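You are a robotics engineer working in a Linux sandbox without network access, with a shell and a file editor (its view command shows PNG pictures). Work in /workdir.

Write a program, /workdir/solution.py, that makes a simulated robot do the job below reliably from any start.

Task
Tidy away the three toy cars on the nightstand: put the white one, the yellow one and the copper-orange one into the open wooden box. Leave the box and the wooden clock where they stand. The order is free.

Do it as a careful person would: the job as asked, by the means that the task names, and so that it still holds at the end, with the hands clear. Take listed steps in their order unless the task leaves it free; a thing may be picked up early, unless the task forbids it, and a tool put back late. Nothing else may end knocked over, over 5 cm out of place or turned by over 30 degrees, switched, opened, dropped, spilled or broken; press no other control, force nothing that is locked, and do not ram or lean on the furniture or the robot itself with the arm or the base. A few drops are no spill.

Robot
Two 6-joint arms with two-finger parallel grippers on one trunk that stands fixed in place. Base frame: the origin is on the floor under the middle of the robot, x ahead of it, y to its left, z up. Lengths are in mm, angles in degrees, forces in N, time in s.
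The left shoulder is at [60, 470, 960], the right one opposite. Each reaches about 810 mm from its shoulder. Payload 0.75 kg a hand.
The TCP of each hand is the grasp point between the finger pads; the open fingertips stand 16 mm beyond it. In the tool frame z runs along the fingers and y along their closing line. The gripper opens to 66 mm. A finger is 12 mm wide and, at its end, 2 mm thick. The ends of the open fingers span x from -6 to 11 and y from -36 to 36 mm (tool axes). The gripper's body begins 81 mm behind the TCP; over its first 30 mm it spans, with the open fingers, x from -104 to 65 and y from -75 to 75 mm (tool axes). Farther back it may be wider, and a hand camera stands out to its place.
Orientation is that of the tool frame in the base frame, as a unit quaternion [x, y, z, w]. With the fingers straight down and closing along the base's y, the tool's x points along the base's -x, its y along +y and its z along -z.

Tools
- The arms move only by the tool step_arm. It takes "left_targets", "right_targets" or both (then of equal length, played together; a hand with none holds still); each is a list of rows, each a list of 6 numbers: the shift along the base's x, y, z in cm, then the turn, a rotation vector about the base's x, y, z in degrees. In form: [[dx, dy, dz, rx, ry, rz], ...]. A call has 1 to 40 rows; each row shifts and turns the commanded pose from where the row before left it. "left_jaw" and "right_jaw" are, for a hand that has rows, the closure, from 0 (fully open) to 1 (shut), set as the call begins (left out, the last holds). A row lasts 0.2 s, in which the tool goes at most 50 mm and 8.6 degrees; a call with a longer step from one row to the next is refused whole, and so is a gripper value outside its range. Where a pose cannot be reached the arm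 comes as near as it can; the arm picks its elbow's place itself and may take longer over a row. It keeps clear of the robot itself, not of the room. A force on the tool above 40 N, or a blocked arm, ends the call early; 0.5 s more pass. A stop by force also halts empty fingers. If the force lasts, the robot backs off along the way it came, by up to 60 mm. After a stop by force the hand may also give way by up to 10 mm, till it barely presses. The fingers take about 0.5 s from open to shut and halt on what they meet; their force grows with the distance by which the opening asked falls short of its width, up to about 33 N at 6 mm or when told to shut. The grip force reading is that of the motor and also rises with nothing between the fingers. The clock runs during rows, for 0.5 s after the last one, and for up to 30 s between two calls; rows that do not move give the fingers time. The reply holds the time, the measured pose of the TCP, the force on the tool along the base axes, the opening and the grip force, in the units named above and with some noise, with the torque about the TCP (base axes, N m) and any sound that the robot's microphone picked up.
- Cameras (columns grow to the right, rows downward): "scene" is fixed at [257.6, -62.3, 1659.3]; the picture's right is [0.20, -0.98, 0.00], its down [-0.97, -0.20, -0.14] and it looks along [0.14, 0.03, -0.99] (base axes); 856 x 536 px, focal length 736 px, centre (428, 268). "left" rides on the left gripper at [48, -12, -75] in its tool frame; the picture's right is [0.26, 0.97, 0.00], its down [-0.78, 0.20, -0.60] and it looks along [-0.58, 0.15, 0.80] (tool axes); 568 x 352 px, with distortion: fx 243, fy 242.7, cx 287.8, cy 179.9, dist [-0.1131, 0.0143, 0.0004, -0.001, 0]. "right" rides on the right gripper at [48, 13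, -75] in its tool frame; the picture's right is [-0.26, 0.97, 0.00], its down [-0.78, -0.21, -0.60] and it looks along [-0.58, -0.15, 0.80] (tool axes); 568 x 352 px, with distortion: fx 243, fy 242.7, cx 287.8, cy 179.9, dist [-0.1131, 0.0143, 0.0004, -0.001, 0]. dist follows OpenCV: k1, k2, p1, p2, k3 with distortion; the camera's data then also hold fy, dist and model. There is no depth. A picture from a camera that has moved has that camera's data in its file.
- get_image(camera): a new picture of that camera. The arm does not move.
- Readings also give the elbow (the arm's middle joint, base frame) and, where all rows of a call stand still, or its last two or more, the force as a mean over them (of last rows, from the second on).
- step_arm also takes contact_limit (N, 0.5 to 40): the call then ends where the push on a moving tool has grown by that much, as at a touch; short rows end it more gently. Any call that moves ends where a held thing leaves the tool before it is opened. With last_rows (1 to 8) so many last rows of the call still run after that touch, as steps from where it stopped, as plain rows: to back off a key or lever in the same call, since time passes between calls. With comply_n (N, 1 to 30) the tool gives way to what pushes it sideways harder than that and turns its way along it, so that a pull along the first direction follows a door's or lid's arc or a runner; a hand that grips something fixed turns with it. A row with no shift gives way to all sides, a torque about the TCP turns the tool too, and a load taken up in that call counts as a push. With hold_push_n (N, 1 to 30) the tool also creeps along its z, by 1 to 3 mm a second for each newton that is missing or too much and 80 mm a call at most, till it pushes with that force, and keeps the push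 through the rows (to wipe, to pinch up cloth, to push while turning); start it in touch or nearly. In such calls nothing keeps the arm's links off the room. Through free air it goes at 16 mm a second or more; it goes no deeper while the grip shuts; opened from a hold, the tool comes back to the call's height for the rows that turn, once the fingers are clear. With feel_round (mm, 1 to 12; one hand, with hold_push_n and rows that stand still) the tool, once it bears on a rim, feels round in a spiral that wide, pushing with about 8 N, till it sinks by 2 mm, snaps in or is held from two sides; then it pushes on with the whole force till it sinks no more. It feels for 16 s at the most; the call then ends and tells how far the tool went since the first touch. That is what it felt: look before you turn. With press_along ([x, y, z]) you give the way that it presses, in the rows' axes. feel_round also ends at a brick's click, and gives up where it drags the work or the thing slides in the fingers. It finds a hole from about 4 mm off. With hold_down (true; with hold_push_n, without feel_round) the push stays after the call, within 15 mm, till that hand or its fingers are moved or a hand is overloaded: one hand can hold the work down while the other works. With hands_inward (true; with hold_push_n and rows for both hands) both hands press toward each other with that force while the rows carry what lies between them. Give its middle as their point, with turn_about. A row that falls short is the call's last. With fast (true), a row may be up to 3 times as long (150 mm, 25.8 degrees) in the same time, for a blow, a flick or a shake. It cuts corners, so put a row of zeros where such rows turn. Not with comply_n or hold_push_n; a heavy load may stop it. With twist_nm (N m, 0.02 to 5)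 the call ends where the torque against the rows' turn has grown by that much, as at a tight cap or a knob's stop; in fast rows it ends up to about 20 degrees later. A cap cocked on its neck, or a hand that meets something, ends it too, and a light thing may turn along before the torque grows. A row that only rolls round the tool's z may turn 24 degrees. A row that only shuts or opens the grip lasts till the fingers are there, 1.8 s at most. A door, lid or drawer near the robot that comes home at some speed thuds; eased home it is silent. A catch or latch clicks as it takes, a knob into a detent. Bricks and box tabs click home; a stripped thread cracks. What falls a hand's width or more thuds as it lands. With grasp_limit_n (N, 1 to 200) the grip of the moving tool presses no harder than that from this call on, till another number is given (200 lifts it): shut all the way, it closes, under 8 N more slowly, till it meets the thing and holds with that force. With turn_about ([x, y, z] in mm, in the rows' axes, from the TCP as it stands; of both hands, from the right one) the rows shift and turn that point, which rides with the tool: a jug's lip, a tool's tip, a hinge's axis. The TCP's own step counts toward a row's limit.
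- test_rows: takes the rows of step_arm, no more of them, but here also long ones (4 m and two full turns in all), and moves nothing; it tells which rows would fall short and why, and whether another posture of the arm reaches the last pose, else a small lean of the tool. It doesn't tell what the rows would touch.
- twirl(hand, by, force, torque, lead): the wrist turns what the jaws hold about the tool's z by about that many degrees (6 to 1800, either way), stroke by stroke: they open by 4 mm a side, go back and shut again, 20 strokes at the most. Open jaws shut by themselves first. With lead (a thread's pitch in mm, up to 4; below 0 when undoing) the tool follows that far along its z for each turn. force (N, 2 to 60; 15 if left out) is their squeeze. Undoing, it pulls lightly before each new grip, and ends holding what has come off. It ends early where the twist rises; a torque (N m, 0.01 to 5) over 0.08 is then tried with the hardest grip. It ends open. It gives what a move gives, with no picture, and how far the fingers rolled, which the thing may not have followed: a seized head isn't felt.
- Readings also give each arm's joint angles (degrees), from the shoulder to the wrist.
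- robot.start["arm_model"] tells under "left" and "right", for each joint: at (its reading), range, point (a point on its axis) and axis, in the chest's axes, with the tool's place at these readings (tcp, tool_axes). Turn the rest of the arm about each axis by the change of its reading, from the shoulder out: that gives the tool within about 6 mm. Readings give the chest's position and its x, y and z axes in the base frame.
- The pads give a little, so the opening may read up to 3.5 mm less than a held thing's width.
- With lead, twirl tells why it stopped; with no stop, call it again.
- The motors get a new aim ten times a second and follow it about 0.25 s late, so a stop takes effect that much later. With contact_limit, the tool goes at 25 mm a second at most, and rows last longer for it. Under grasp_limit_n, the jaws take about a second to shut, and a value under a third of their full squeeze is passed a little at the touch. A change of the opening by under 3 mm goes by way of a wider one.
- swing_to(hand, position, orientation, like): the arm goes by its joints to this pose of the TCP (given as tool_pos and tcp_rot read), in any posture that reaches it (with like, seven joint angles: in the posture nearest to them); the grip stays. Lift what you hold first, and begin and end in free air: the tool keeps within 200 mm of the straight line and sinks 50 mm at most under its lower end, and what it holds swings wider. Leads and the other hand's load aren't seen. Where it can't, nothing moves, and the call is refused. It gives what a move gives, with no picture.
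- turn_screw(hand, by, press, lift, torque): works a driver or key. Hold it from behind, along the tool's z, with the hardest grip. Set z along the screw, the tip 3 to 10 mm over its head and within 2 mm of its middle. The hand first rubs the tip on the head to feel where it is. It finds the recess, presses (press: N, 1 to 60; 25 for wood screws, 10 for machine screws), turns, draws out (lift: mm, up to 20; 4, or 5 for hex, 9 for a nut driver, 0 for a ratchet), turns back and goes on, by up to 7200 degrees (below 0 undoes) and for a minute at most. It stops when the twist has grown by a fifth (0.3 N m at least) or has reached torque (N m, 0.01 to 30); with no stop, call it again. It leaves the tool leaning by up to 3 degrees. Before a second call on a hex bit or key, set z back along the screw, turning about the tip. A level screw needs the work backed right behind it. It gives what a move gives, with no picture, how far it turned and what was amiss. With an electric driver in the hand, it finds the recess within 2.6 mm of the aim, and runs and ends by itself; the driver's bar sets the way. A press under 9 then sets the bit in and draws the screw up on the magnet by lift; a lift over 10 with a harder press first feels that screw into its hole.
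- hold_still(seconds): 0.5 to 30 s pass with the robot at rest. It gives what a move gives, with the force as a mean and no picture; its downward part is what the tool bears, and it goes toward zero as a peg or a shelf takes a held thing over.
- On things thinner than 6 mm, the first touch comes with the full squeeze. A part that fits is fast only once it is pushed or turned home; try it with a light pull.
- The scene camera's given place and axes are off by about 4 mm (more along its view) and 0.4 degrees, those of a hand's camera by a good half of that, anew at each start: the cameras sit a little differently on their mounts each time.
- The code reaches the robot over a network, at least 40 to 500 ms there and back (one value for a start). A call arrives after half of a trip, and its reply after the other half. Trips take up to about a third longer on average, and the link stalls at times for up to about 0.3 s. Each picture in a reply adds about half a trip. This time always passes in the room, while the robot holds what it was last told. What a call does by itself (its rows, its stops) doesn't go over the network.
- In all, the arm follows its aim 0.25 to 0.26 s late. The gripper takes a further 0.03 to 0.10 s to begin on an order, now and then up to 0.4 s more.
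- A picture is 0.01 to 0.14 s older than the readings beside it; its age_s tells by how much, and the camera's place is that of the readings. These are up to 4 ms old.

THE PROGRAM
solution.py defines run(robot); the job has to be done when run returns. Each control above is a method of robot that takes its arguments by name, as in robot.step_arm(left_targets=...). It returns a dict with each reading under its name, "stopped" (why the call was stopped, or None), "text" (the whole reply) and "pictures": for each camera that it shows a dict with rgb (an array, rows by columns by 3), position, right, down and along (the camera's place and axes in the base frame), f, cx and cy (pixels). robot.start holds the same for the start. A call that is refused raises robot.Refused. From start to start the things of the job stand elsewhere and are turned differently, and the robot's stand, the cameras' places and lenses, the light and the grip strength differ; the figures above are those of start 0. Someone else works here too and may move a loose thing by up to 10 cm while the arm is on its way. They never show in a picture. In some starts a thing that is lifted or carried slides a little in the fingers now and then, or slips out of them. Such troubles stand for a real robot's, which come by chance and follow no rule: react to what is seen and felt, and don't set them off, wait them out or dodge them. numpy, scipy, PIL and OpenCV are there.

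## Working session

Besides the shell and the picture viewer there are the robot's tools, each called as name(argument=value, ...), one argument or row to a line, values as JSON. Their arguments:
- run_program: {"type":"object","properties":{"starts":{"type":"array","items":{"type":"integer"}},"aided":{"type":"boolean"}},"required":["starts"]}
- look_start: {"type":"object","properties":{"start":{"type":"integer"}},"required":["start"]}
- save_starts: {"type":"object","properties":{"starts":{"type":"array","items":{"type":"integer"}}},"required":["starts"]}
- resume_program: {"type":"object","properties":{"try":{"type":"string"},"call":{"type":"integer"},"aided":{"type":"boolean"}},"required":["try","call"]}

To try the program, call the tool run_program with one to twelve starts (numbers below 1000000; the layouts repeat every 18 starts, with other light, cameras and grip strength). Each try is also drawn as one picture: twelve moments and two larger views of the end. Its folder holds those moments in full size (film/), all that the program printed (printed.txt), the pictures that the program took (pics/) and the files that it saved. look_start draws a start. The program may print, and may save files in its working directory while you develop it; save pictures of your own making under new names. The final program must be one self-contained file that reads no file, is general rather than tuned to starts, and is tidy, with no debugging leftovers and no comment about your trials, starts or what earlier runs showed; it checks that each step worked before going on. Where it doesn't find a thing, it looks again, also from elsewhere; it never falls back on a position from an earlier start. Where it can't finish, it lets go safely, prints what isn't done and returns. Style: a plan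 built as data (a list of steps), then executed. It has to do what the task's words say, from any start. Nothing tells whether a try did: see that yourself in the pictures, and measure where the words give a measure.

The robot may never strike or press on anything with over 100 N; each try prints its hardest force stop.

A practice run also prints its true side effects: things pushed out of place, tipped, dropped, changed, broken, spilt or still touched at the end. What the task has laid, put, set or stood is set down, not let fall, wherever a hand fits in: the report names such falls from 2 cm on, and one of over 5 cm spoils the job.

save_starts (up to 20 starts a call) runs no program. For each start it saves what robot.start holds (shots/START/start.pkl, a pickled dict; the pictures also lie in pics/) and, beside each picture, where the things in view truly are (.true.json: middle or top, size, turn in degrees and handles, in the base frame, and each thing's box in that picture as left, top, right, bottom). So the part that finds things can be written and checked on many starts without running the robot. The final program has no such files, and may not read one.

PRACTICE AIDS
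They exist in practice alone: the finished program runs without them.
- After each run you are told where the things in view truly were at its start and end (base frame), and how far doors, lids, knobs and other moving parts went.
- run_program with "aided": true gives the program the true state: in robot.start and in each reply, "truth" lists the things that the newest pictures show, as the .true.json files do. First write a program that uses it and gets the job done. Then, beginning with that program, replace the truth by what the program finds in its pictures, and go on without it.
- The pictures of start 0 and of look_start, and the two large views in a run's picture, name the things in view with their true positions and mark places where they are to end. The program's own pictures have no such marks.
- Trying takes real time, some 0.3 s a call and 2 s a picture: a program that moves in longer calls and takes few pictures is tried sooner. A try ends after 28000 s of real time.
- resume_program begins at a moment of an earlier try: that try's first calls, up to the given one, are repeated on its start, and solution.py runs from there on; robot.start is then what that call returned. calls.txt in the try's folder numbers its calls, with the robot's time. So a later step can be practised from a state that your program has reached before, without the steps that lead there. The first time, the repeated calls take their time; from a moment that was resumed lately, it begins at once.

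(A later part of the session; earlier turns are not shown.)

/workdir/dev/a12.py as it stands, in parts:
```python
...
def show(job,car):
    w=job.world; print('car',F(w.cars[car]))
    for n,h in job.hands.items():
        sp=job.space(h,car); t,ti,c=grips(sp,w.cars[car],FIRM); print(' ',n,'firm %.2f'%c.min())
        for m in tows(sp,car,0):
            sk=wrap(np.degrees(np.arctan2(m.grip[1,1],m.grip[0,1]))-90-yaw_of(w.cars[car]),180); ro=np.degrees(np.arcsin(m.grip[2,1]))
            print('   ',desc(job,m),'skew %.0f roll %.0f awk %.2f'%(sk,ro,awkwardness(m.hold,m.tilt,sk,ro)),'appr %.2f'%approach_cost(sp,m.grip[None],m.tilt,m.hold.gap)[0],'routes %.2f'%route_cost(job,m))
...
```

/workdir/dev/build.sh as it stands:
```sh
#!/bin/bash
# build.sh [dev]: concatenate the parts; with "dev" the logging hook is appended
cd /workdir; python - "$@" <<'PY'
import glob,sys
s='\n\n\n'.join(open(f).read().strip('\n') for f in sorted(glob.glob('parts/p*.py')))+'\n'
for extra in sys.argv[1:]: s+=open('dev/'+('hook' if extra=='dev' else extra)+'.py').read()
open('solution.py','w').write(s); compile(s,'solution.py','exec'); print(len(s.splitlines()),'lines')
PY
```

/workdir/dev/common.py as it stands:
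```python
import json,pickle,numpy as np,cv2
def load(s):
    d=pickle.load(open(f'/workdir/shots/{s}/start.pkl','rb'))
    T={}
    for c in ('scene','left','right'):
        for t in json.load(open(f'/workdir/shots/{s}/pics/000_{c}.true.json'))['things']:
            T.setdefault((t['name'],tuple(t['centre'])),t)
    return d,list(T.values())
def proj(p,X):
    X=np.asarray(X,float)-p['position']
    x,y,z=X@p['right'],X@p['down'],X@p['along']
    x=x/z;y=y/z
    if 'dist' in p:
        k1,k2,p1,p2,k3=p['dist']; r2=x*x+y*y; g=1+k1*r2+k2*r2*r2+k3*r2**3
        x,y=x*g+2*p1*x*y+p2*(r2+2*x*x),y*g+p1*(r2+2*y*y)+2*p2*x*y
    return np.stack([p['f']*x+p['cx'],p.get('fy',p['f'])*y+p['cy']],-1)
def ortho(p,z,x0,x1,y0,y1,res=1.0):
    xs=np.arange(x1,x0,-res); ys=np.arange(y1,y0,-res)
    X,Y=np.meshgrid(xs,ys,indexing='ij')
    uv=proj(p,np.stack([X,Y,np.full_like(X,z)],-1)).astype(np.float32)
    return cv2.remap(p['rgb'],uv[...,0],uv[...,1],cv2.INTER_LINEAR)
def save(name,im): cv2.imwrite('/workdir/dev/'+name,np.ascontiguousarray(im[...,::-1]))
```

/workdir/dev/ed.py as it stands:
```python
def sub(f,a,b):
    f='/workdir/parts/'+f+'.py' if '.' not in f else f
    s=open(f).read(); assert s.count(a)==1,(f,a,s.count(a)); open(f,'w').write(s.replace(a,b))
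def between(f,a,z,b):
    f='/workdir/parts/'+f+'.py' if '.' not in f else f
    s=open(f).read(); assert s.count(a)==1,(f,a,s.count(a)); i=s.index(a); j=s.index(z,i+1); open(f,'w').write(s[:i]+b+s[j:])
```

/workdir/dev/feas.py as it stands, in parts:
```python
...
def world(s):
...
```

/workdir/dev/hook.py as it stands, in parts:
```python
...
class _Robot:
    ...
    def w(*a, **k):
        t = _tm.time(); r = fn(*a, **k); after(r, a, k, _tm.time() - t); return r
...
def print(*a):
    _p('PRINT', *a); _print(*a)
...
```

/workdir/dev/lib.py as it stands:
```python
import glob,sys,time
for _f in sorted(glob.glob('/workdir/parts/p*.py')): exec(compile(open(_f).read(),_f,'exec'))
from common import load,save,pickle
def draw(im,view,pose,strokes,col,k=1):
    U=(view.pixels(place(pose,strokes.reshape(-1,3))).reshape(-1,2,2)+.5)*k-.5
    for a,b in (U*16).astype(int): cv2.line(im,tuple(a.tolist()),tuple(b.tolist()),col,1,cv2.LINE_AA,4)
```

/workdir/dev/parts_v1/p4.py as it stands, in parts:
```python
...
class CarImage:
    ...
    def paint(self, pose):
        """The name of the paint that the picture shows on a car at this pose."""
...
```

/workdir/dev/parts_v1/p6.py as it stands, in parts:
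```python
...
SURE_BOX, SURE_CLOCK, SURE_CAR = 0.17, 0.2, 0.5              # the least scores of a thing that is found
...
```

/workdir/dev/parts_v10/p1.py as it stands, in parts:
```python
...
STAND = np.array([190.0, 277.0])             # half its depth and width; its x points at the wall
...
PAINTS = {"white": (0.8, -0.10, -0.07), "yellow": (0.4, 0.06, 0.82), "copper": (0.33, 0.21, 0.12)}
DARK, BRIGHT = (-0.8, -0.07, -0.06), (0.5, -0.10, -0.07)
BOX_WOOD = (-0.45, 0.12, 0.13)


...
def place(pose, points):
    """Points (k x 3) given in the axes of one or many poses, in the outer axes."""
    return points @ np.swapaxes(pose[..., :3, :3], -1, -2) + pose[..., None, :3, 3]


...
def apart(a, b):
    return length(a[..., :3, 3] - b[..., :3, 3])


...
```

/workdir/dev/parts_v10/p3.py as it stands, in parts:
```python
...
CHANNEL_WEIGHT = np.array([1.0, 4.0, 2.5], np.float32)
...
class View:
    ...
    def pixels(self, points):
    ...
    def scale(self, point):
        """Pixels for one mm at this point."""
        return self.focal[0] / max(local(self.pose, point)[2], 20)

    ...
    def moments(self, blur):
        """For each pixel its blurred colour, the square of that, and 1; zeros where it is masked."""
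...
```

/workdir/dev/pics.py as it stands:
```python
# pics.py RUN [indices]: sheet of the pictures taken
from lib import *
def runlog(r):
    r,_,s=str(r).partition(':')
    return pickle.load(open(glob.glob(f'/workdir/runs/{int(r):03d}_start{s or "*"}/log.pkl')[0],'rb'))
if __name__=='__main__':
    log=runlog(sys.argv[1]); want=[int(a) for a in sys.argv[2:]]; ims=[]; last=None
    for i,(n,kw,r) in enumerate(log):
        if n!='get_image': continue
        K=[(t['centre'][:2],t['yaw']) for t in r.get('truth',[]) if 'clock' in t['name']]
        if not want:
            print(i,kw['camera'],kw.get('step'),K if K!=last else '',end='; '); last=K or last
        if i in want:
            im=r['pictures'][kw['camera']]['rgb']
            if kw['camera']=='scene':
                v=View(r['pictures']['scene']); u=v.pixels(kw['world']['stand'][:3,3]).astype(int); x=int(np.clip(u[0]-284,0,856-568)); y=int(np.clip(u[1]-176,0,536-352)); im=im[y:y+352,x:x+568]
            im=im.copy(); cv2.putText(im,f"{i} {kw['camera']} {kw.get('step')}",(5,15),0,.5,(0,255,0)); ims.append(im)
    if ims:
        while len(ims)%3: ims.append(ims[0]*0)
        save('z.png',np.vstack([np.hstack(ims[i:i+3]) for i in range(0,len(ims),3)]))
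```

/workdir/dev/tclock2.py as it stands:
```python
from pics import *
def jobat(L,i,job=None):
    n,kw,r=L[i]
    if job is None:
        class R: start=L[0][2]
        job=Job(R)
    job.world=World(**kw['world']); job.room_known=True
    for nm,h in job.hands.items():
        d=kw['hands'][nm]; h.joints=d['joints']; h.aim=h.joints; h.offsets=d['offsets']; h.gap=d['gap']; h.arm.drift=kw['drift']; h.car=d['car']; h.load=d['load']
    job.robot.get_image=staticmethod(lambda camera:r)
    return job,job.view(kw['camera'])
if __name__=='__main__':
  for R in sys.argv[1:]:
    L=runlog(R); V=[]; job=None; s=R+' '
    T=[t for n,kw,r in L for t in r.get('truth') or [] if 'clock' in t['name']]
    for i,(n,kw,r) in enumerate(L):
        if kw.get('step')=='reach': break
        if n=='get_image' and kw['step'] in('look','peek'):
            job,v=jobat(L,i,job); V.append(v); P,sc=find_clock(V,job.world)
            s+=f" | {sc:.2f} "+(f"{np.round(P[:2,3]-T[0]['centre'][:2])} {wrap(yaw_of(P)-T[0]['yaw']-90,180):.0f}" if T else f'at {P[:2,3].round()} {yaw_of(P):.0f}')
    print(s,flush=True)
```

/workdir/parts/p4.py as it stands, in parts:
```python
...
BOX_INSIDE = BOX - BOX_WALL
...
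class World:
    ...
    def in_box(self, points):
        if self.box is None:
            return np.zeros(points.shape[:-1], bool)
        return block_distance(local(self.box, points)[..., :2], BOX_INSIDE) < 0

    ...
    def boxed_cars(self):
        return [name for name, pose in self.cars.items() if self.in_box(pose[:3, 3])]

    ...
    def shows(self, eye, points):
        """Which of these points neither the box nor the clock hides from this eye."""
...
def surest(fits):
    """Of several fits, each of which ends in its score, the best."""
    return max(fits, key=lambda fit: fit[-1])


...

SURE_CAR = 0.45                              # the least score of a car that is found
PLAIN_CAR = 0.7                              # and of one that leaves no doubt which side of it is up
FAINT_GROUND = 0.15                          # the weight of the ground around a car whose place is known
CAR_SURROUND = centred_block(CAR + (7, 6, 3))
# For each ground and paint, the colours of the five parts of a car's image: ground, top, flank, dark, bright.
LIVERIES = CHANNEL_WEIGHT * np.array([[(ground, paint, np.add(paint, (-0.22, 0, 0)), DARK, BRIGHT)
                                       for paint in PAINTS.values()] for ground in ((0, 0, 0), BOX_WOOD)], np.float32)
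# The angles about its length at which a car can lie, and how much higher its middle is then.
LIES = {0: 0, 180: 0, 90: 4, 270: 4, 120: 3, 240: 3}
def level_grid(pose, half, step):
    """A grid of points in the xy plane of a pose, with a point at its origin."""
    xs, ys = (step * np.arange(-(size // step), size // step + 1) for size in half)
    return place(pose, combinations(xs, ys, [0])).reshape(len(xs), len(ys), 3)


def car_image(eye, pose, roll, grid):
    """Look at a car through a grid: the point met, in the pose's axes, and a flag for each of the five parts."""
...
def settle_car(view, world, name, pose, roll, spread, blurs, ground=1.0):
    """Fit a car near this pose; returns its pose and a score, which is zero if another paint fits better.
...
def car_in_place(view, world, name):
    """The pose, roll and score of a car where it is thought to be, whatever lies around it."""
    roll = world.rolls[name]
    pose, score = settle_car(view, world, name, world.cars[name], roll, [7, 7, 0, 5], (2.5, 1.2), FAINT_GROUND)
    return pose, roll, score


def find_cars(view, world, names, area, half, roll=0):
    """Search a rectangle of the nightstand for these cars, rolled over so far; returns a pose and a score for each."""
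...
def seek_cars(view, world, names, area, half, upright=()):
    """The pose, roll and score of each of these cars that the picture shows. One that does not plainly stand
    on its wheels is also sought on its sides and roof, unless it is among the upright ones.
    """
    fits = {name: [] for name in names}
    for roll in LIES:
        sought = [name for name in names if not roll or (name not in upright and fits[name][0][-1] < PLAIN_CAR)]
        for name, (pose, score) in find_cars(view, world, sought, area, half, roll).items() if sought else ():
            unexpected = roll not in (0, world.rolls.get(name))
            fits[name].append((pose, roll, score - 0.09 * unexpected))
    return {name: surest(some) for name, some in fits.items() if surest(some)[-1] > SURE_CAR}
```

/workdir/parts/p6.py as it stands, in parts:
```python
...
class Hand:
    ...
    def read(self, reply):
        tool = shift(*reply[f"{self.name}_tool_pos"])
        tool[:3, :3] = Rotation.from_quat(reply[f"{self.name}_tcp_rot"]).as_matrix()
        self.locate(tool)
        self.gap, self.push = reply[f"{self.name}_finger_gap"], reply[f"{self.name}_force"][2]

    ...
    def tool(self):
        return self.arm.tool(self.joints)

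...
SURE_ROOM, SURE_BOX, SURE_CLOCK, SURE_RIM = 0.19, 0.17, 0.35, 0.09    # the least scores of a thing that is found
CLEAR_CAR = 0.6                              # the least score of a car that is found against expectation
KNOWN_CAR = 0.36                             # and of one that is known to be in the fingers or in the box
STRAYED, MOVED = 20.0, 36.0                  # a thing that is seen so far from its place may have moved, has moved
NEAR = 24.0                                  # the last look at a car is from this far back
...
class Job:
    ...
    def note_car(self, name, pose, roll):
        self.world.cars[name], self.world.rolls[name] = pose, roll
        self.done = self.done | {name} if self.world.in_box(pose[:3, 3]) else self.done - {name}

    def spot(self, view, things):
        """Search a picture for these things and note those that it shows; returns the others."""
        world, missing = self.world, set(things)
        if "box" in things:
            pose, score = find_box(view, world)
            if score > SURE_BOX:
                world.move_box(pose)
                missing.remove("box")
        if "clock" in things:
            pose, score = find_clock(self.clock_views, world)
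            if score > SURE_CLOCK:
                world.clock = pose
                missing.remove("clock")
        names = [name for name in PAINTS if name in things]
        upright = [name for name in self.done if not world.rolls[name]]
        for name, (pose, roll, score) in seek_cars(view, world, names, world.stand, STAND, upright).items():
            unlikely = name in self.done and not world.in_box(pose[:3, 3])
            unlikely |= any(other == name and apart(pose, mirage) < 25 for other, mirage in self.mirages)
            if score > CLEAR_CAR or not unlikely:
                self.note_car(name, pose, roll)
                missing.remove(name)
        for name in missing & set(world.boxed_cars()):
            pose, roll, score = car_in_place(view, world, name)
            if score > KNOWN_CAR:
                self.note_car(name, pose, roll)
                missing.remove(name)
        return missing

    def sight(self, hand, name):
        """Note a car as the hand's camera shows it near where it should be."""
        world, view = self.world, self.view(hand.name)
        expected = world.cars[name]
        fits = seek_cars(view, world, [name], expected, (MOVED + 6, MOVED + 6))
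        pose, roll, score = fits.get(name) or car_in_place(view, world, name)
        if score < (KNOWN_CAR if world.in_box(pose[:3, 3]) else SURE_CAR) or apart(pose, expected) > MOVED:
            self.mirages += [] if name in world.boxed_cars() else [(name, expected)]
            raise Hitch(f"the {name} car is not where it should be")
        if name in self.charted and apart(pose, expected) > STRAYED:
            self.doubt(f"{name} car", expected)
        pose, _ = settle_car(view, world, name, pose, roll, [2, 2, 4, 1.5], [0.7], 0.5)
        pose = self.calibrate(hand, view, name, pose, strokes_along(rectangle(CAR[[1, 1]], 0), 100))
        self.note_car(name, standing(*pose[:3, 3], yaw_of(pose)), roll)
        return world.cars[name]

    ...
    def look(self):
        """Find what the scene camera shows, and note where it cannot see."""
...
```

View /workdir/dev/z.png

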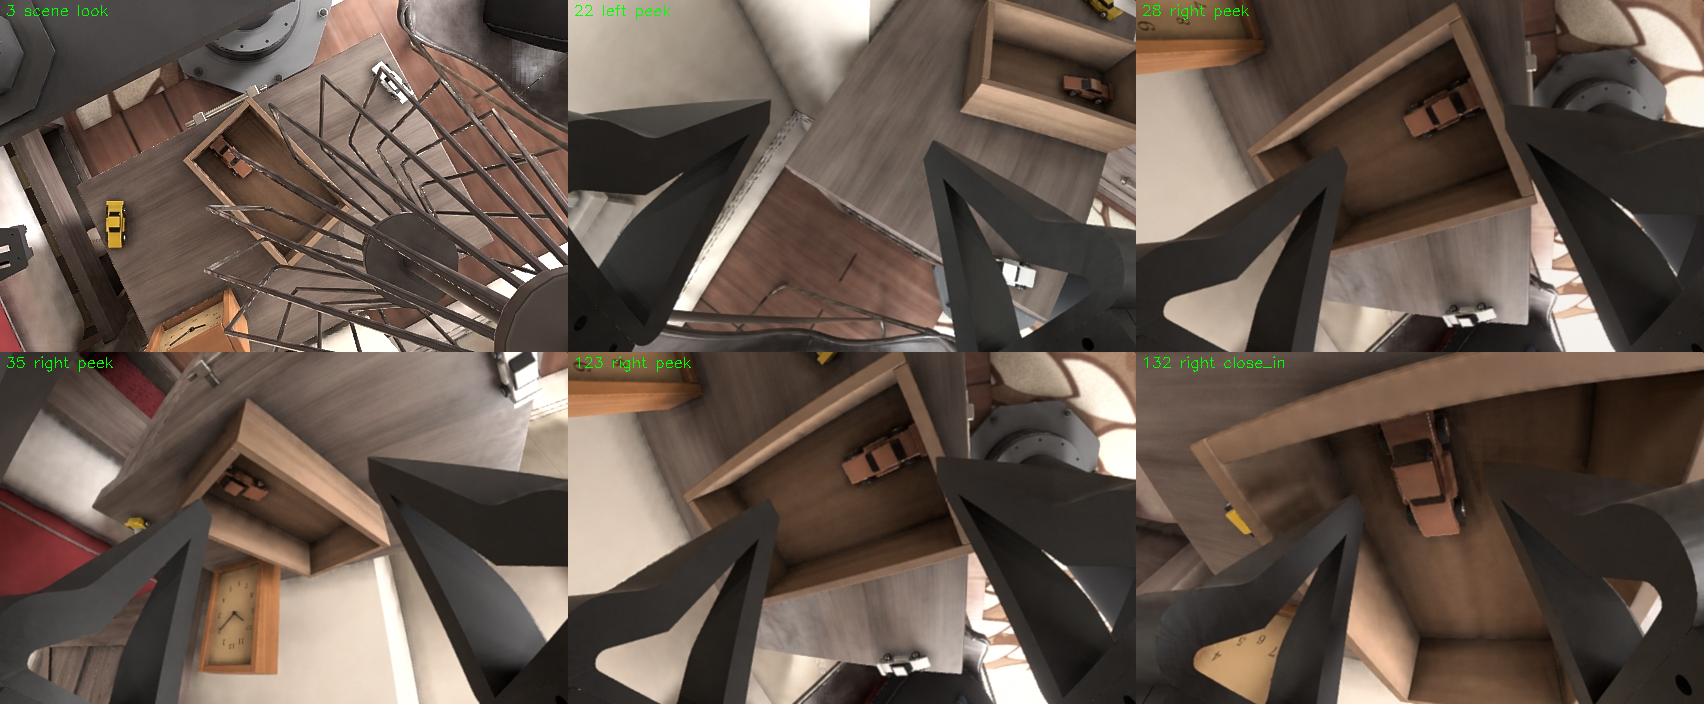

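```bash
cd /workdir/dev; cat > tshade.py <<'EOF'
from tclock2 import *
rows={}
for R in ['30:%d'%k for k in (288,289,290,291,292,293,294,295,296,297,240)]+['31:290']+['21:%d'%k for k in range(104,116)]:
    L=runlog(R); job=None; I=[i for i,(n,kw,r) in enumerate(L) if n=='get_image' and kw['step'] in('look','peek','confirm')]
    for i in I[-3:]+I[:1]:
        job,v=jobat(L,i,job); W=job.world
        for name in W.cars:
            if W.rolls[name]: continue
            P,_,sc=car_in_place(v,W,name)
            if sc<.33: continue
            pts,parts=car_image(v.eye,P,0,level_grid(P,(56,44),1.6)); w=parts*(W.shows(v.eye,place(P,pts)))[:,None]
            m=w.T@v.read(v.moments(.7*v.scale(P[:3,3])),v.pixels(place(P,pts)))
            rows.setdefault((name,bool(W.in_box(P[:3,3])),L[i][1]['camera']=='scene'),[]).append(m[:,:3]/(m[:,4:]+1e-3)/CHANNEL_WEIGHT)
np.set_printoptions(suppress=True,linewidth=200)
for k in sorted(rows): print(k,len(rows[k]),*np.median(rows[k],0).round(2))
EOF
export OMP_NUM_THREADS=1 OPENBLAS_NUM_THREADS=1; python tshade.py
```

```text
('copper', False, False) 3 [-0.33  0.01  0.01] [0.04 0.22 0.14] [0. 0. 0.] [-0.85 -0.   -0.02] [0. 0. 0.]
('copper', False, True) 9 [-0.04 -0.01 -0.01] [0.26 0.18 0.12] [-0.22  0.16  0.09] [-0.52  0.08  0.03] [-0.31 -0.02  0.  ]
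('copper', True, False) 19 [-0.92  0.14  0.15] [-0.36  0.25  0.17] [-0.82  0.23  0.17] [-1.02  0.1   0.05] [0. 0. 0.]
('copper', True, True) 26 [-0.91  0.16  0.16] [-0.21  0.23  0.14] [-0.44  0.23  0.16] [-0.93  0.19  0.12] [-0.45  0.    0.  ]
('white', False, False) 1 [-0.12 -0.   -0.  ] [ 0.54 -0.1  -0.06] [0. 0. 0.] [-0.83 -0.01 -0.06] [0. 0. 0.]
('white', False, True) 6 [ 0.05 -0.04 -0.03] [ 0.77 -0.14 -0.08] [ 0.17 -0.09 -0.04] [-0.23 -0.11 -0.06] [-0.18 -0.07 -0.04]
('white', True, False) 20 [-0.81  0.11  0.14] [ 0.25 -0.05 -0.01] [-0.15 -0.02  0.  ] [-0.95 -0.01  0.01] [-0.47  0.    0.  ]
('white', True, True) 35 [-0.75  0.11  0.13] [ 0.38 -0.08 -0.03] [-0.27 -0.01  0.03] [-0.81  0.    0.03] [-0.53 -0.01  0.01]
('yellow', False, False) 2 [-0.66  0.04  0.08] [-0.04  0.09  0.84] [-0.8   0.13  0.76] [-1.01  0.02  0.24] [-0.71 -0.01  0.02]
('yellow', False, True) 4 [-0.44  0.04  0.15] [0.08 0.08 0.81] [-0.33  0.09  0.66] [-0.69  0.08  0.41] [-0.16 -0.    0.  ]
('yellow', True, False) 20 [-0.81  0.13  0.19] [-0.19  0.12  0.81] [-0.65  0.12  0.72] [-1.04  0.09  0.31] [-0.72  0.02  0.07]
('yellow', True, True) 37 [-0.82  0.14  0.25] [-0.08  0.1   0.8 ] [-0.56  0.14  0.67] [-0.93  0.14  0.53] [-0.54  0.03  0.07]
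```

```bash
cd /workdir/dev; cat > tshade2.py <<'EOF'
from tclock2 import *
import lib
OLD=lib.LIVERIES.copy(); NEW=OLD.copy(); 
NEW[1]=CHANNEL_WEIGHT*np.array([((-.9,.14,.15),np.add(p,(-.55,.04,.04)),np.add(p,(-.9,.04,.04)),(-1.1,.05,.04),(-.4,0,0)) for p in PAINTS.values()])
def one(R):
    out=[]
    L=runlog(R); job=None; I=[i for i,(n,kw,r) in enumerate(L) if n=='get_image' and kw['step'] in('look','peek') and kw['world']['box'] is not None]
    P=[i for i in I if L[i][1]['step']=='peek']
    for i in sorted(set(I[-1:]+I[:1]+I[len(I)//2:][:1]+P[:12])):
        job,v=jobat(L,i,job); W=job.world; T=[t['centre'] for t in L[i][2]['truth'] if 'toy' in t['name']]
        res=[]
        for LV in (OLD,NEW):
            lib.LIVERIES=LV; res.append(find_cars(v,W,list(PAINTS),W.box,BOX_INSIDE))
        for name in PAINTS:
            there=name in W.boxed_cars() or (name=='copper' and R.endswith('290') and (R[:2]=='31' or i>50))
            for k,r in enumerate(res):
                p,sc=r[name]
                if p is None: continue
                ok=there and any(np.hypot(*(p[:2,3]-t[:2]))<28 for t in T)
                out.append((name,L[i][1]['camera']=='scene',ok,k,sc))
    return out
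if __name__=='__main__':
    from multiprocessing import Pool
    O=sum(Pool(2).map(one,['30:%d'%k for k in (288,289,290,291,292,293,294,295,296,297,240)]+['31:290']+['21:%d'%k for k in range(104,116)]+['27:279','27:241'],1),[])
    for key in sorted({o[:4] for o in O}):
        s=[o[4] for o in O if o[:4]==key]; print(key[0],'scene' if key[1] else 'hand ','TRUE ' if key[2] else 'false','new' if key[3] else 'old',len(s),np.percentile(s,[0,10,25,50] if key[2] else [50,75,90,100]).round(2))
EOF
export OMP_NUM_THREADS=1 OPENBLAS_NUM_THREADS=1; time python tshade2.py
```

```text
copper hand  false old 64 [0.14 0.2  0.29 0.39]
copper hand  false new 66 [0.17 0.24 0.3  0.42]
copper hand  TRUE  old 26 [0.   0.12 0.28 0.38]
copper hand  TRUE  new 24 [0.   0.28 0.34 0.4 ]
copper scene false old 26 [0.   0.   0.1  0.16]
copper scene false new 26 [0.08 0.16 0.19 0.27]
copper scene TRUE  old 29 [0.25 0.31 0.39 0.44]
copper scene TRUE  new 29 [0.3  0.35 0.43 0.48]
white hand  false old 72 [0.18 0.26 0.35 0.45]
white hand  false new 72 [0.21 0.32 0.37 0.46]
white hand  TRUE  old 18 [0.38 0.64 0.65 0.74]
white hand  TRUE  new 18 [0.46 0.65 0.66 0.74]
white scene false old 17 [0.16 0.24 0.29 0.3 ]
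white scene false new 16 [0.2  0.25 0.27 0.31]
white scene TRUE  old 38 [0.61 0.66 0.73 0.79]
white scene TRUE  new 39 [0.3  0.66 0.74 0.8 ]
yellow hand  false old 71 [0.   0.   0.   0.79]
yellow hand  false new 71 [0.   0.   0.   0.83]
yellow hand  TRUE  old 19 [0.   0.42 0.55 0.63]
yellow hand  TRUE  new 19 [0.38 0.45 0.56 0.67]
yellow scene false old 16 [0.   0.   0.02 0.2 ]
yellow scene false new 15 [0.   0.   0.03 0.19]
yellow scene TRUE  old 39 [0.37 0.46 0.51 0.61]
yellow scene TRUE  new 40 [0.04 0.48 0.52 0.64]
real	2m19.054s
user	4m26.119s
sys	0m1.985s
```

```bash
cd /workdir/dev; grep -n "BOX_WOOD\|DARK\|BRIGHT" ../parts/*.py | cut -c1-140; python - <<'EOF'
from ed import *
sub('p1','''DARK, BRIGHT = (-0.8, -0.07, -0.06), (0.5, -0.10, -0.07)
BOX_WOOD = (-0.45, 0.12, 0.13)
''','''# The colours of the five parts of a car's image: ground, top, flank, dark, bright. Top and flank add to the paint.
ON_STAND = [(0, 0, 0), (0, 0, 0), (-0.22, 0, 0), (-0.8, -0.07, -0.06), (0.5, -0.10, -0.07)]
IN_BOX = [(-0.9, 0.14, 0.15), (-0.55, 0.04, 0.04), (-0.9, 0.04, 0.04), (-1.1, 0.05, 0.04), (-0.4, 0, 0)]
''')
between('p4','# For each ground and paint, the colours','# The angles about its length','''LIVERIES = CHANNEL_WEIGHT * np.array([[parts + np.outer((0, 1, 1, 0, 0), paint) for paint in PAINTS.values()]
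                                      for parts in (ON_STAND, IN_BOX)], np.float32)
''')
sub('p4','''SURE_CAR = 0.45                              # the least score of a car that is found
PLAIN_CAR = 0.7                              # and of one that leaves no doubt which side of it is up
''','''SURE_CAR = 0.45                              # the least score of a car that is found,
KNOWN_CAR = 0.36                             # of one that is expected in the fingers or in the box,
CLEAR_CAR = 0.6                              # of one that is found against expectation,
PLAIN_CAR = 0.7                              # and of one that leaves no doubt which side of it is up
''')
between('p6','CLEAR_CAR = 0.6 ','STRAYED, MOVED','')
sub('p4','''that the picture shows. One''','''that the picture may show. One''')
sub('p4','if surest(some)[-1] > SURE_CAR}','if surest(some)[-1] > KNOWN_CAR}')
between('p6','''        for name, (pose, roll, score) in seek_cars(view, world, names, world.stand''','''    def sight(self''','''        fits = [*seek_cars(view, world, names, world.stand, STAND, upright).items(),
                *[(name, car_in_place(view, world, name)) for name in names if name in world.boxed_cars()]]
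        for name, (pose, roll, score) in fits:
            if name in missing and score > self.least_score(name, pose):
                self.note_car(name, pose, roll)
                missing.remove(name)
        return missing

''')
sub('p6','''    def spot(self''','''    def least_score(self, name, pose):
        """The score that a car needs to be believed at this pose."""
        if any(other == name and apart(pose, mirage) < 25 for other, mirage in self.mirages):
            return CLEAR_CAR
        if self.world.in_box(pose[:3, 3]):
            return KNOWN_CAR if name in {*self.unsettled, *self.world.boxed_cars()} else CLEAR_CAR
        return CLEAR_CAR if name in self.done else SURE_CAR

    def spot(self''')
sub('p6','''            self.mirages += [] if name in world.boxed_cars() else [(name, expected)]
''','''            if name in self.unsettled or name not in world.boxed_cars():
                self.mirages.append((name, expected))
                self.done.discard(name)
''')
sub('p6','''        pose, roll, score = fits.get(name) or car_in_place(view, world, name)
''','''        found = name in fits and fits[name][-1] > SURE_CAR
        pose, roll, score = fits[name] if found else car_in_place(view, world, name)
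''')
EOF
sed -n '/def least_score/,/def sight_load/p' ../parts/p6.py;  awk 'length>120' ../parts/*.py
```

```text
../parts/p1.py:33:DARK, BRIGHT = (-0.8, -0.07, -0.06), (0.5, -0.10, -0.07)
../parts/p1.py:34:BOX_WOOD = (-0.45, 0.12, 0.13)
../parts/p4.py:19:CAR_PAINTED, CAR_DARK, CAR_BRIGHT = car_solids()
../parts/p4.py:264:LIVERIES = CHANNEL_WEIGHT * np.array([[(ground, paint, np.add(paint, (-0.22, 0, 0)), DARK, BRIGHT)
../parts/p4.py:265:                                       for paint in PAINTS.values()] for ground in ((0, 0, 0), BOX_WOOD)], np.float32)
../parts/p4.py:281:    reach, met, normal = cast(CAR_PAINTED + CAR_DARK + CAR_BRIGHT, eye, rays)
../parts/p4.py:283:    part = np.select([unpainted >= len(CAR_DARK), unpainted >= 0, met < 0, normal @ body[2, :3] > 0.5], [4, 3, 0, 1], 2)
    def least_score(self, name, pose):
        """The score that a car needs to be believed at this pose."""
        if any(other == name and apart(pose, mirage) < 25 for other, mirage in self.mirages):
            return CLEAR_CAR
        if self.world.in_box(pose[:3, 3]):
            return KNOWN_CAR if name in {*self.unsettled, *self.world.boxed_cars()} else CLEAR_CAR
        return CLEAR_CAR if name in self.done else SURE_CAR

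    def spot(self, view, things):
        """Search a picture for these things and note those that it shows; returns the others."""
        world, missing = self.world, set(things)
        if "box" in things:
            pose, score = find_box(view, world)
            if score > SURE_BOX:
                world.move_box(pose)
                missing.remove("box")
        if "clock" in things:
            pose, score = find_clock(self.clock_views, world)
            if score > SURE_CLOCK:
                world.clock = pose
                missing.remove("clock")
        names = [name for name in PAINTS if name in things]
        upright = [name for name in self.done if not world.rolls[name]]
        fits = [*seek_cars(view, world, names, world.stand, STAND, upright).items(),
                *[(name, car_in_place(view, world, name)) for name in names if name in world.boxed_cars()]]
        for name, (pose, roll, score) in fits:
            if name in missing and score > self.least_score(name, pose):
                self.note_car(name, pose, roll)
                missing.remove(name)
        return missing

    def sight(self, hand, name):
        """Note a car as the hand's camera shows it near where it should be."""
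        world, view = self.world, self.view(hand.name)
        expected = world.cars[name]
        fits = seek_cars(view, world, [name], expected, (MOVED + 6, MOVED + 6))
        found = name in fits and fits[name][-1] > SURE_CAR
        pose, roll, score = fits[name] if found else car_in_place(view, world, name)
        if score < (KNOWN_CAR if world.in_box(pose[:3, 3]) else SURE_CAR) or apart(pose, expected) > MOVED:
            if name in self.unsettled or name not in world.boxed_cars():
                self.mirages.append((name, expected))
                self.done.discard(name)
            raise Hitch(f"the {name} car is not where it should be")
        if name in self.charted and apart(pose, expected) > STRAYED:
            self.doubt(f"{name} car", expected)
        pose, _ = settle_car(view, world, name, pose, roll, [2, 2, 4, 1.5], [0.7], 0.5)
        pose = self.calibrate(hand, view, name, pose, strokes_along(rectangle(CAR[[1, 1]], 0), 100))
        self.note_car(name, standing(*pose[:3, 3], yaw_of(pose)), roll)
        return world.cars[name]

    def sight_load(self, hand, view, skews=(0,)):
```

```bash
cd /workdir/dev; cat > tload2.py <<'EOF'
from tclock2 import *
import lib
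NEW=lib.LIVERIES.copy(); OLD=NEW.copy(); OLD[1]=OLD[0]; OLD[1,:,0]=CHANNEL_WEIGHT*(-.45,.12,.13)
def one(R):
    out=[]; L=runlog(R); job=None
    for i,(n,kw,r) in enumerate(L):
        if n=='get_image' and kw['step']=='choose_place':
            job,v=jobat(L,i,job); h=job.hands[kw['camera']]; res=[]
            for LV in (OLD,NEW):
                lib.LIVERIES=LV; res.append(settle_car(v,job.world,h.car,h.tool@h.load,job.world.rolls[h.car],[7,1,4,3,10],(2.5,1.4,.8),FAINT_GROUND))
            out.append((res[0][1],res[1][1],apart(res[0][0],res[1][0])))
    return out
if __name__=='__main__':
    from multiprocessing import Pool
    O=np.array(sum(Pool(2).map(one,['30:%d'%k for k in (288,289,290,291,292,293,294,295,296,297,240)]+['21:%d'%k for k in range(104,116)],1),[]))
    print(len(O),np.percentile(O,[0,10,25,50,90,100],axis=0).round(2).T)
EOF
export OMP_NUM_THREADS=1 OPENBLAS_NUM_THREADS=1; time python tload2.py; python - <<'EOF'
from tclock2 import *
L=runlog('31:290'); job,v=jobat(L,3); job.unsettled={'copper'}; job.look(); print(job.done,job.missing)
L=runlog('30:295'); job,v=jobat(L,199); job.look(); print(job.done,job.missing)
EOF
```

```text
68 [[ 0.27  0.51  0.61  0.71  0.83  0.86]
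 [ 0.27  0.52  0.59  0.7   0.8   0.85]
 [ 0.03  0.14  0.23  0.41  1.38 15.09]]
{'copper'} {'clock'}
{'copper', 'white', 'yellow'} set()
real	0m16.273s
user	0m29.897s
sys	0m1.394s
```

```bash
cd /workdir/dev; cp -r ../parts parts_v11; ./build.sh dev
```

```text
2030 lines
```

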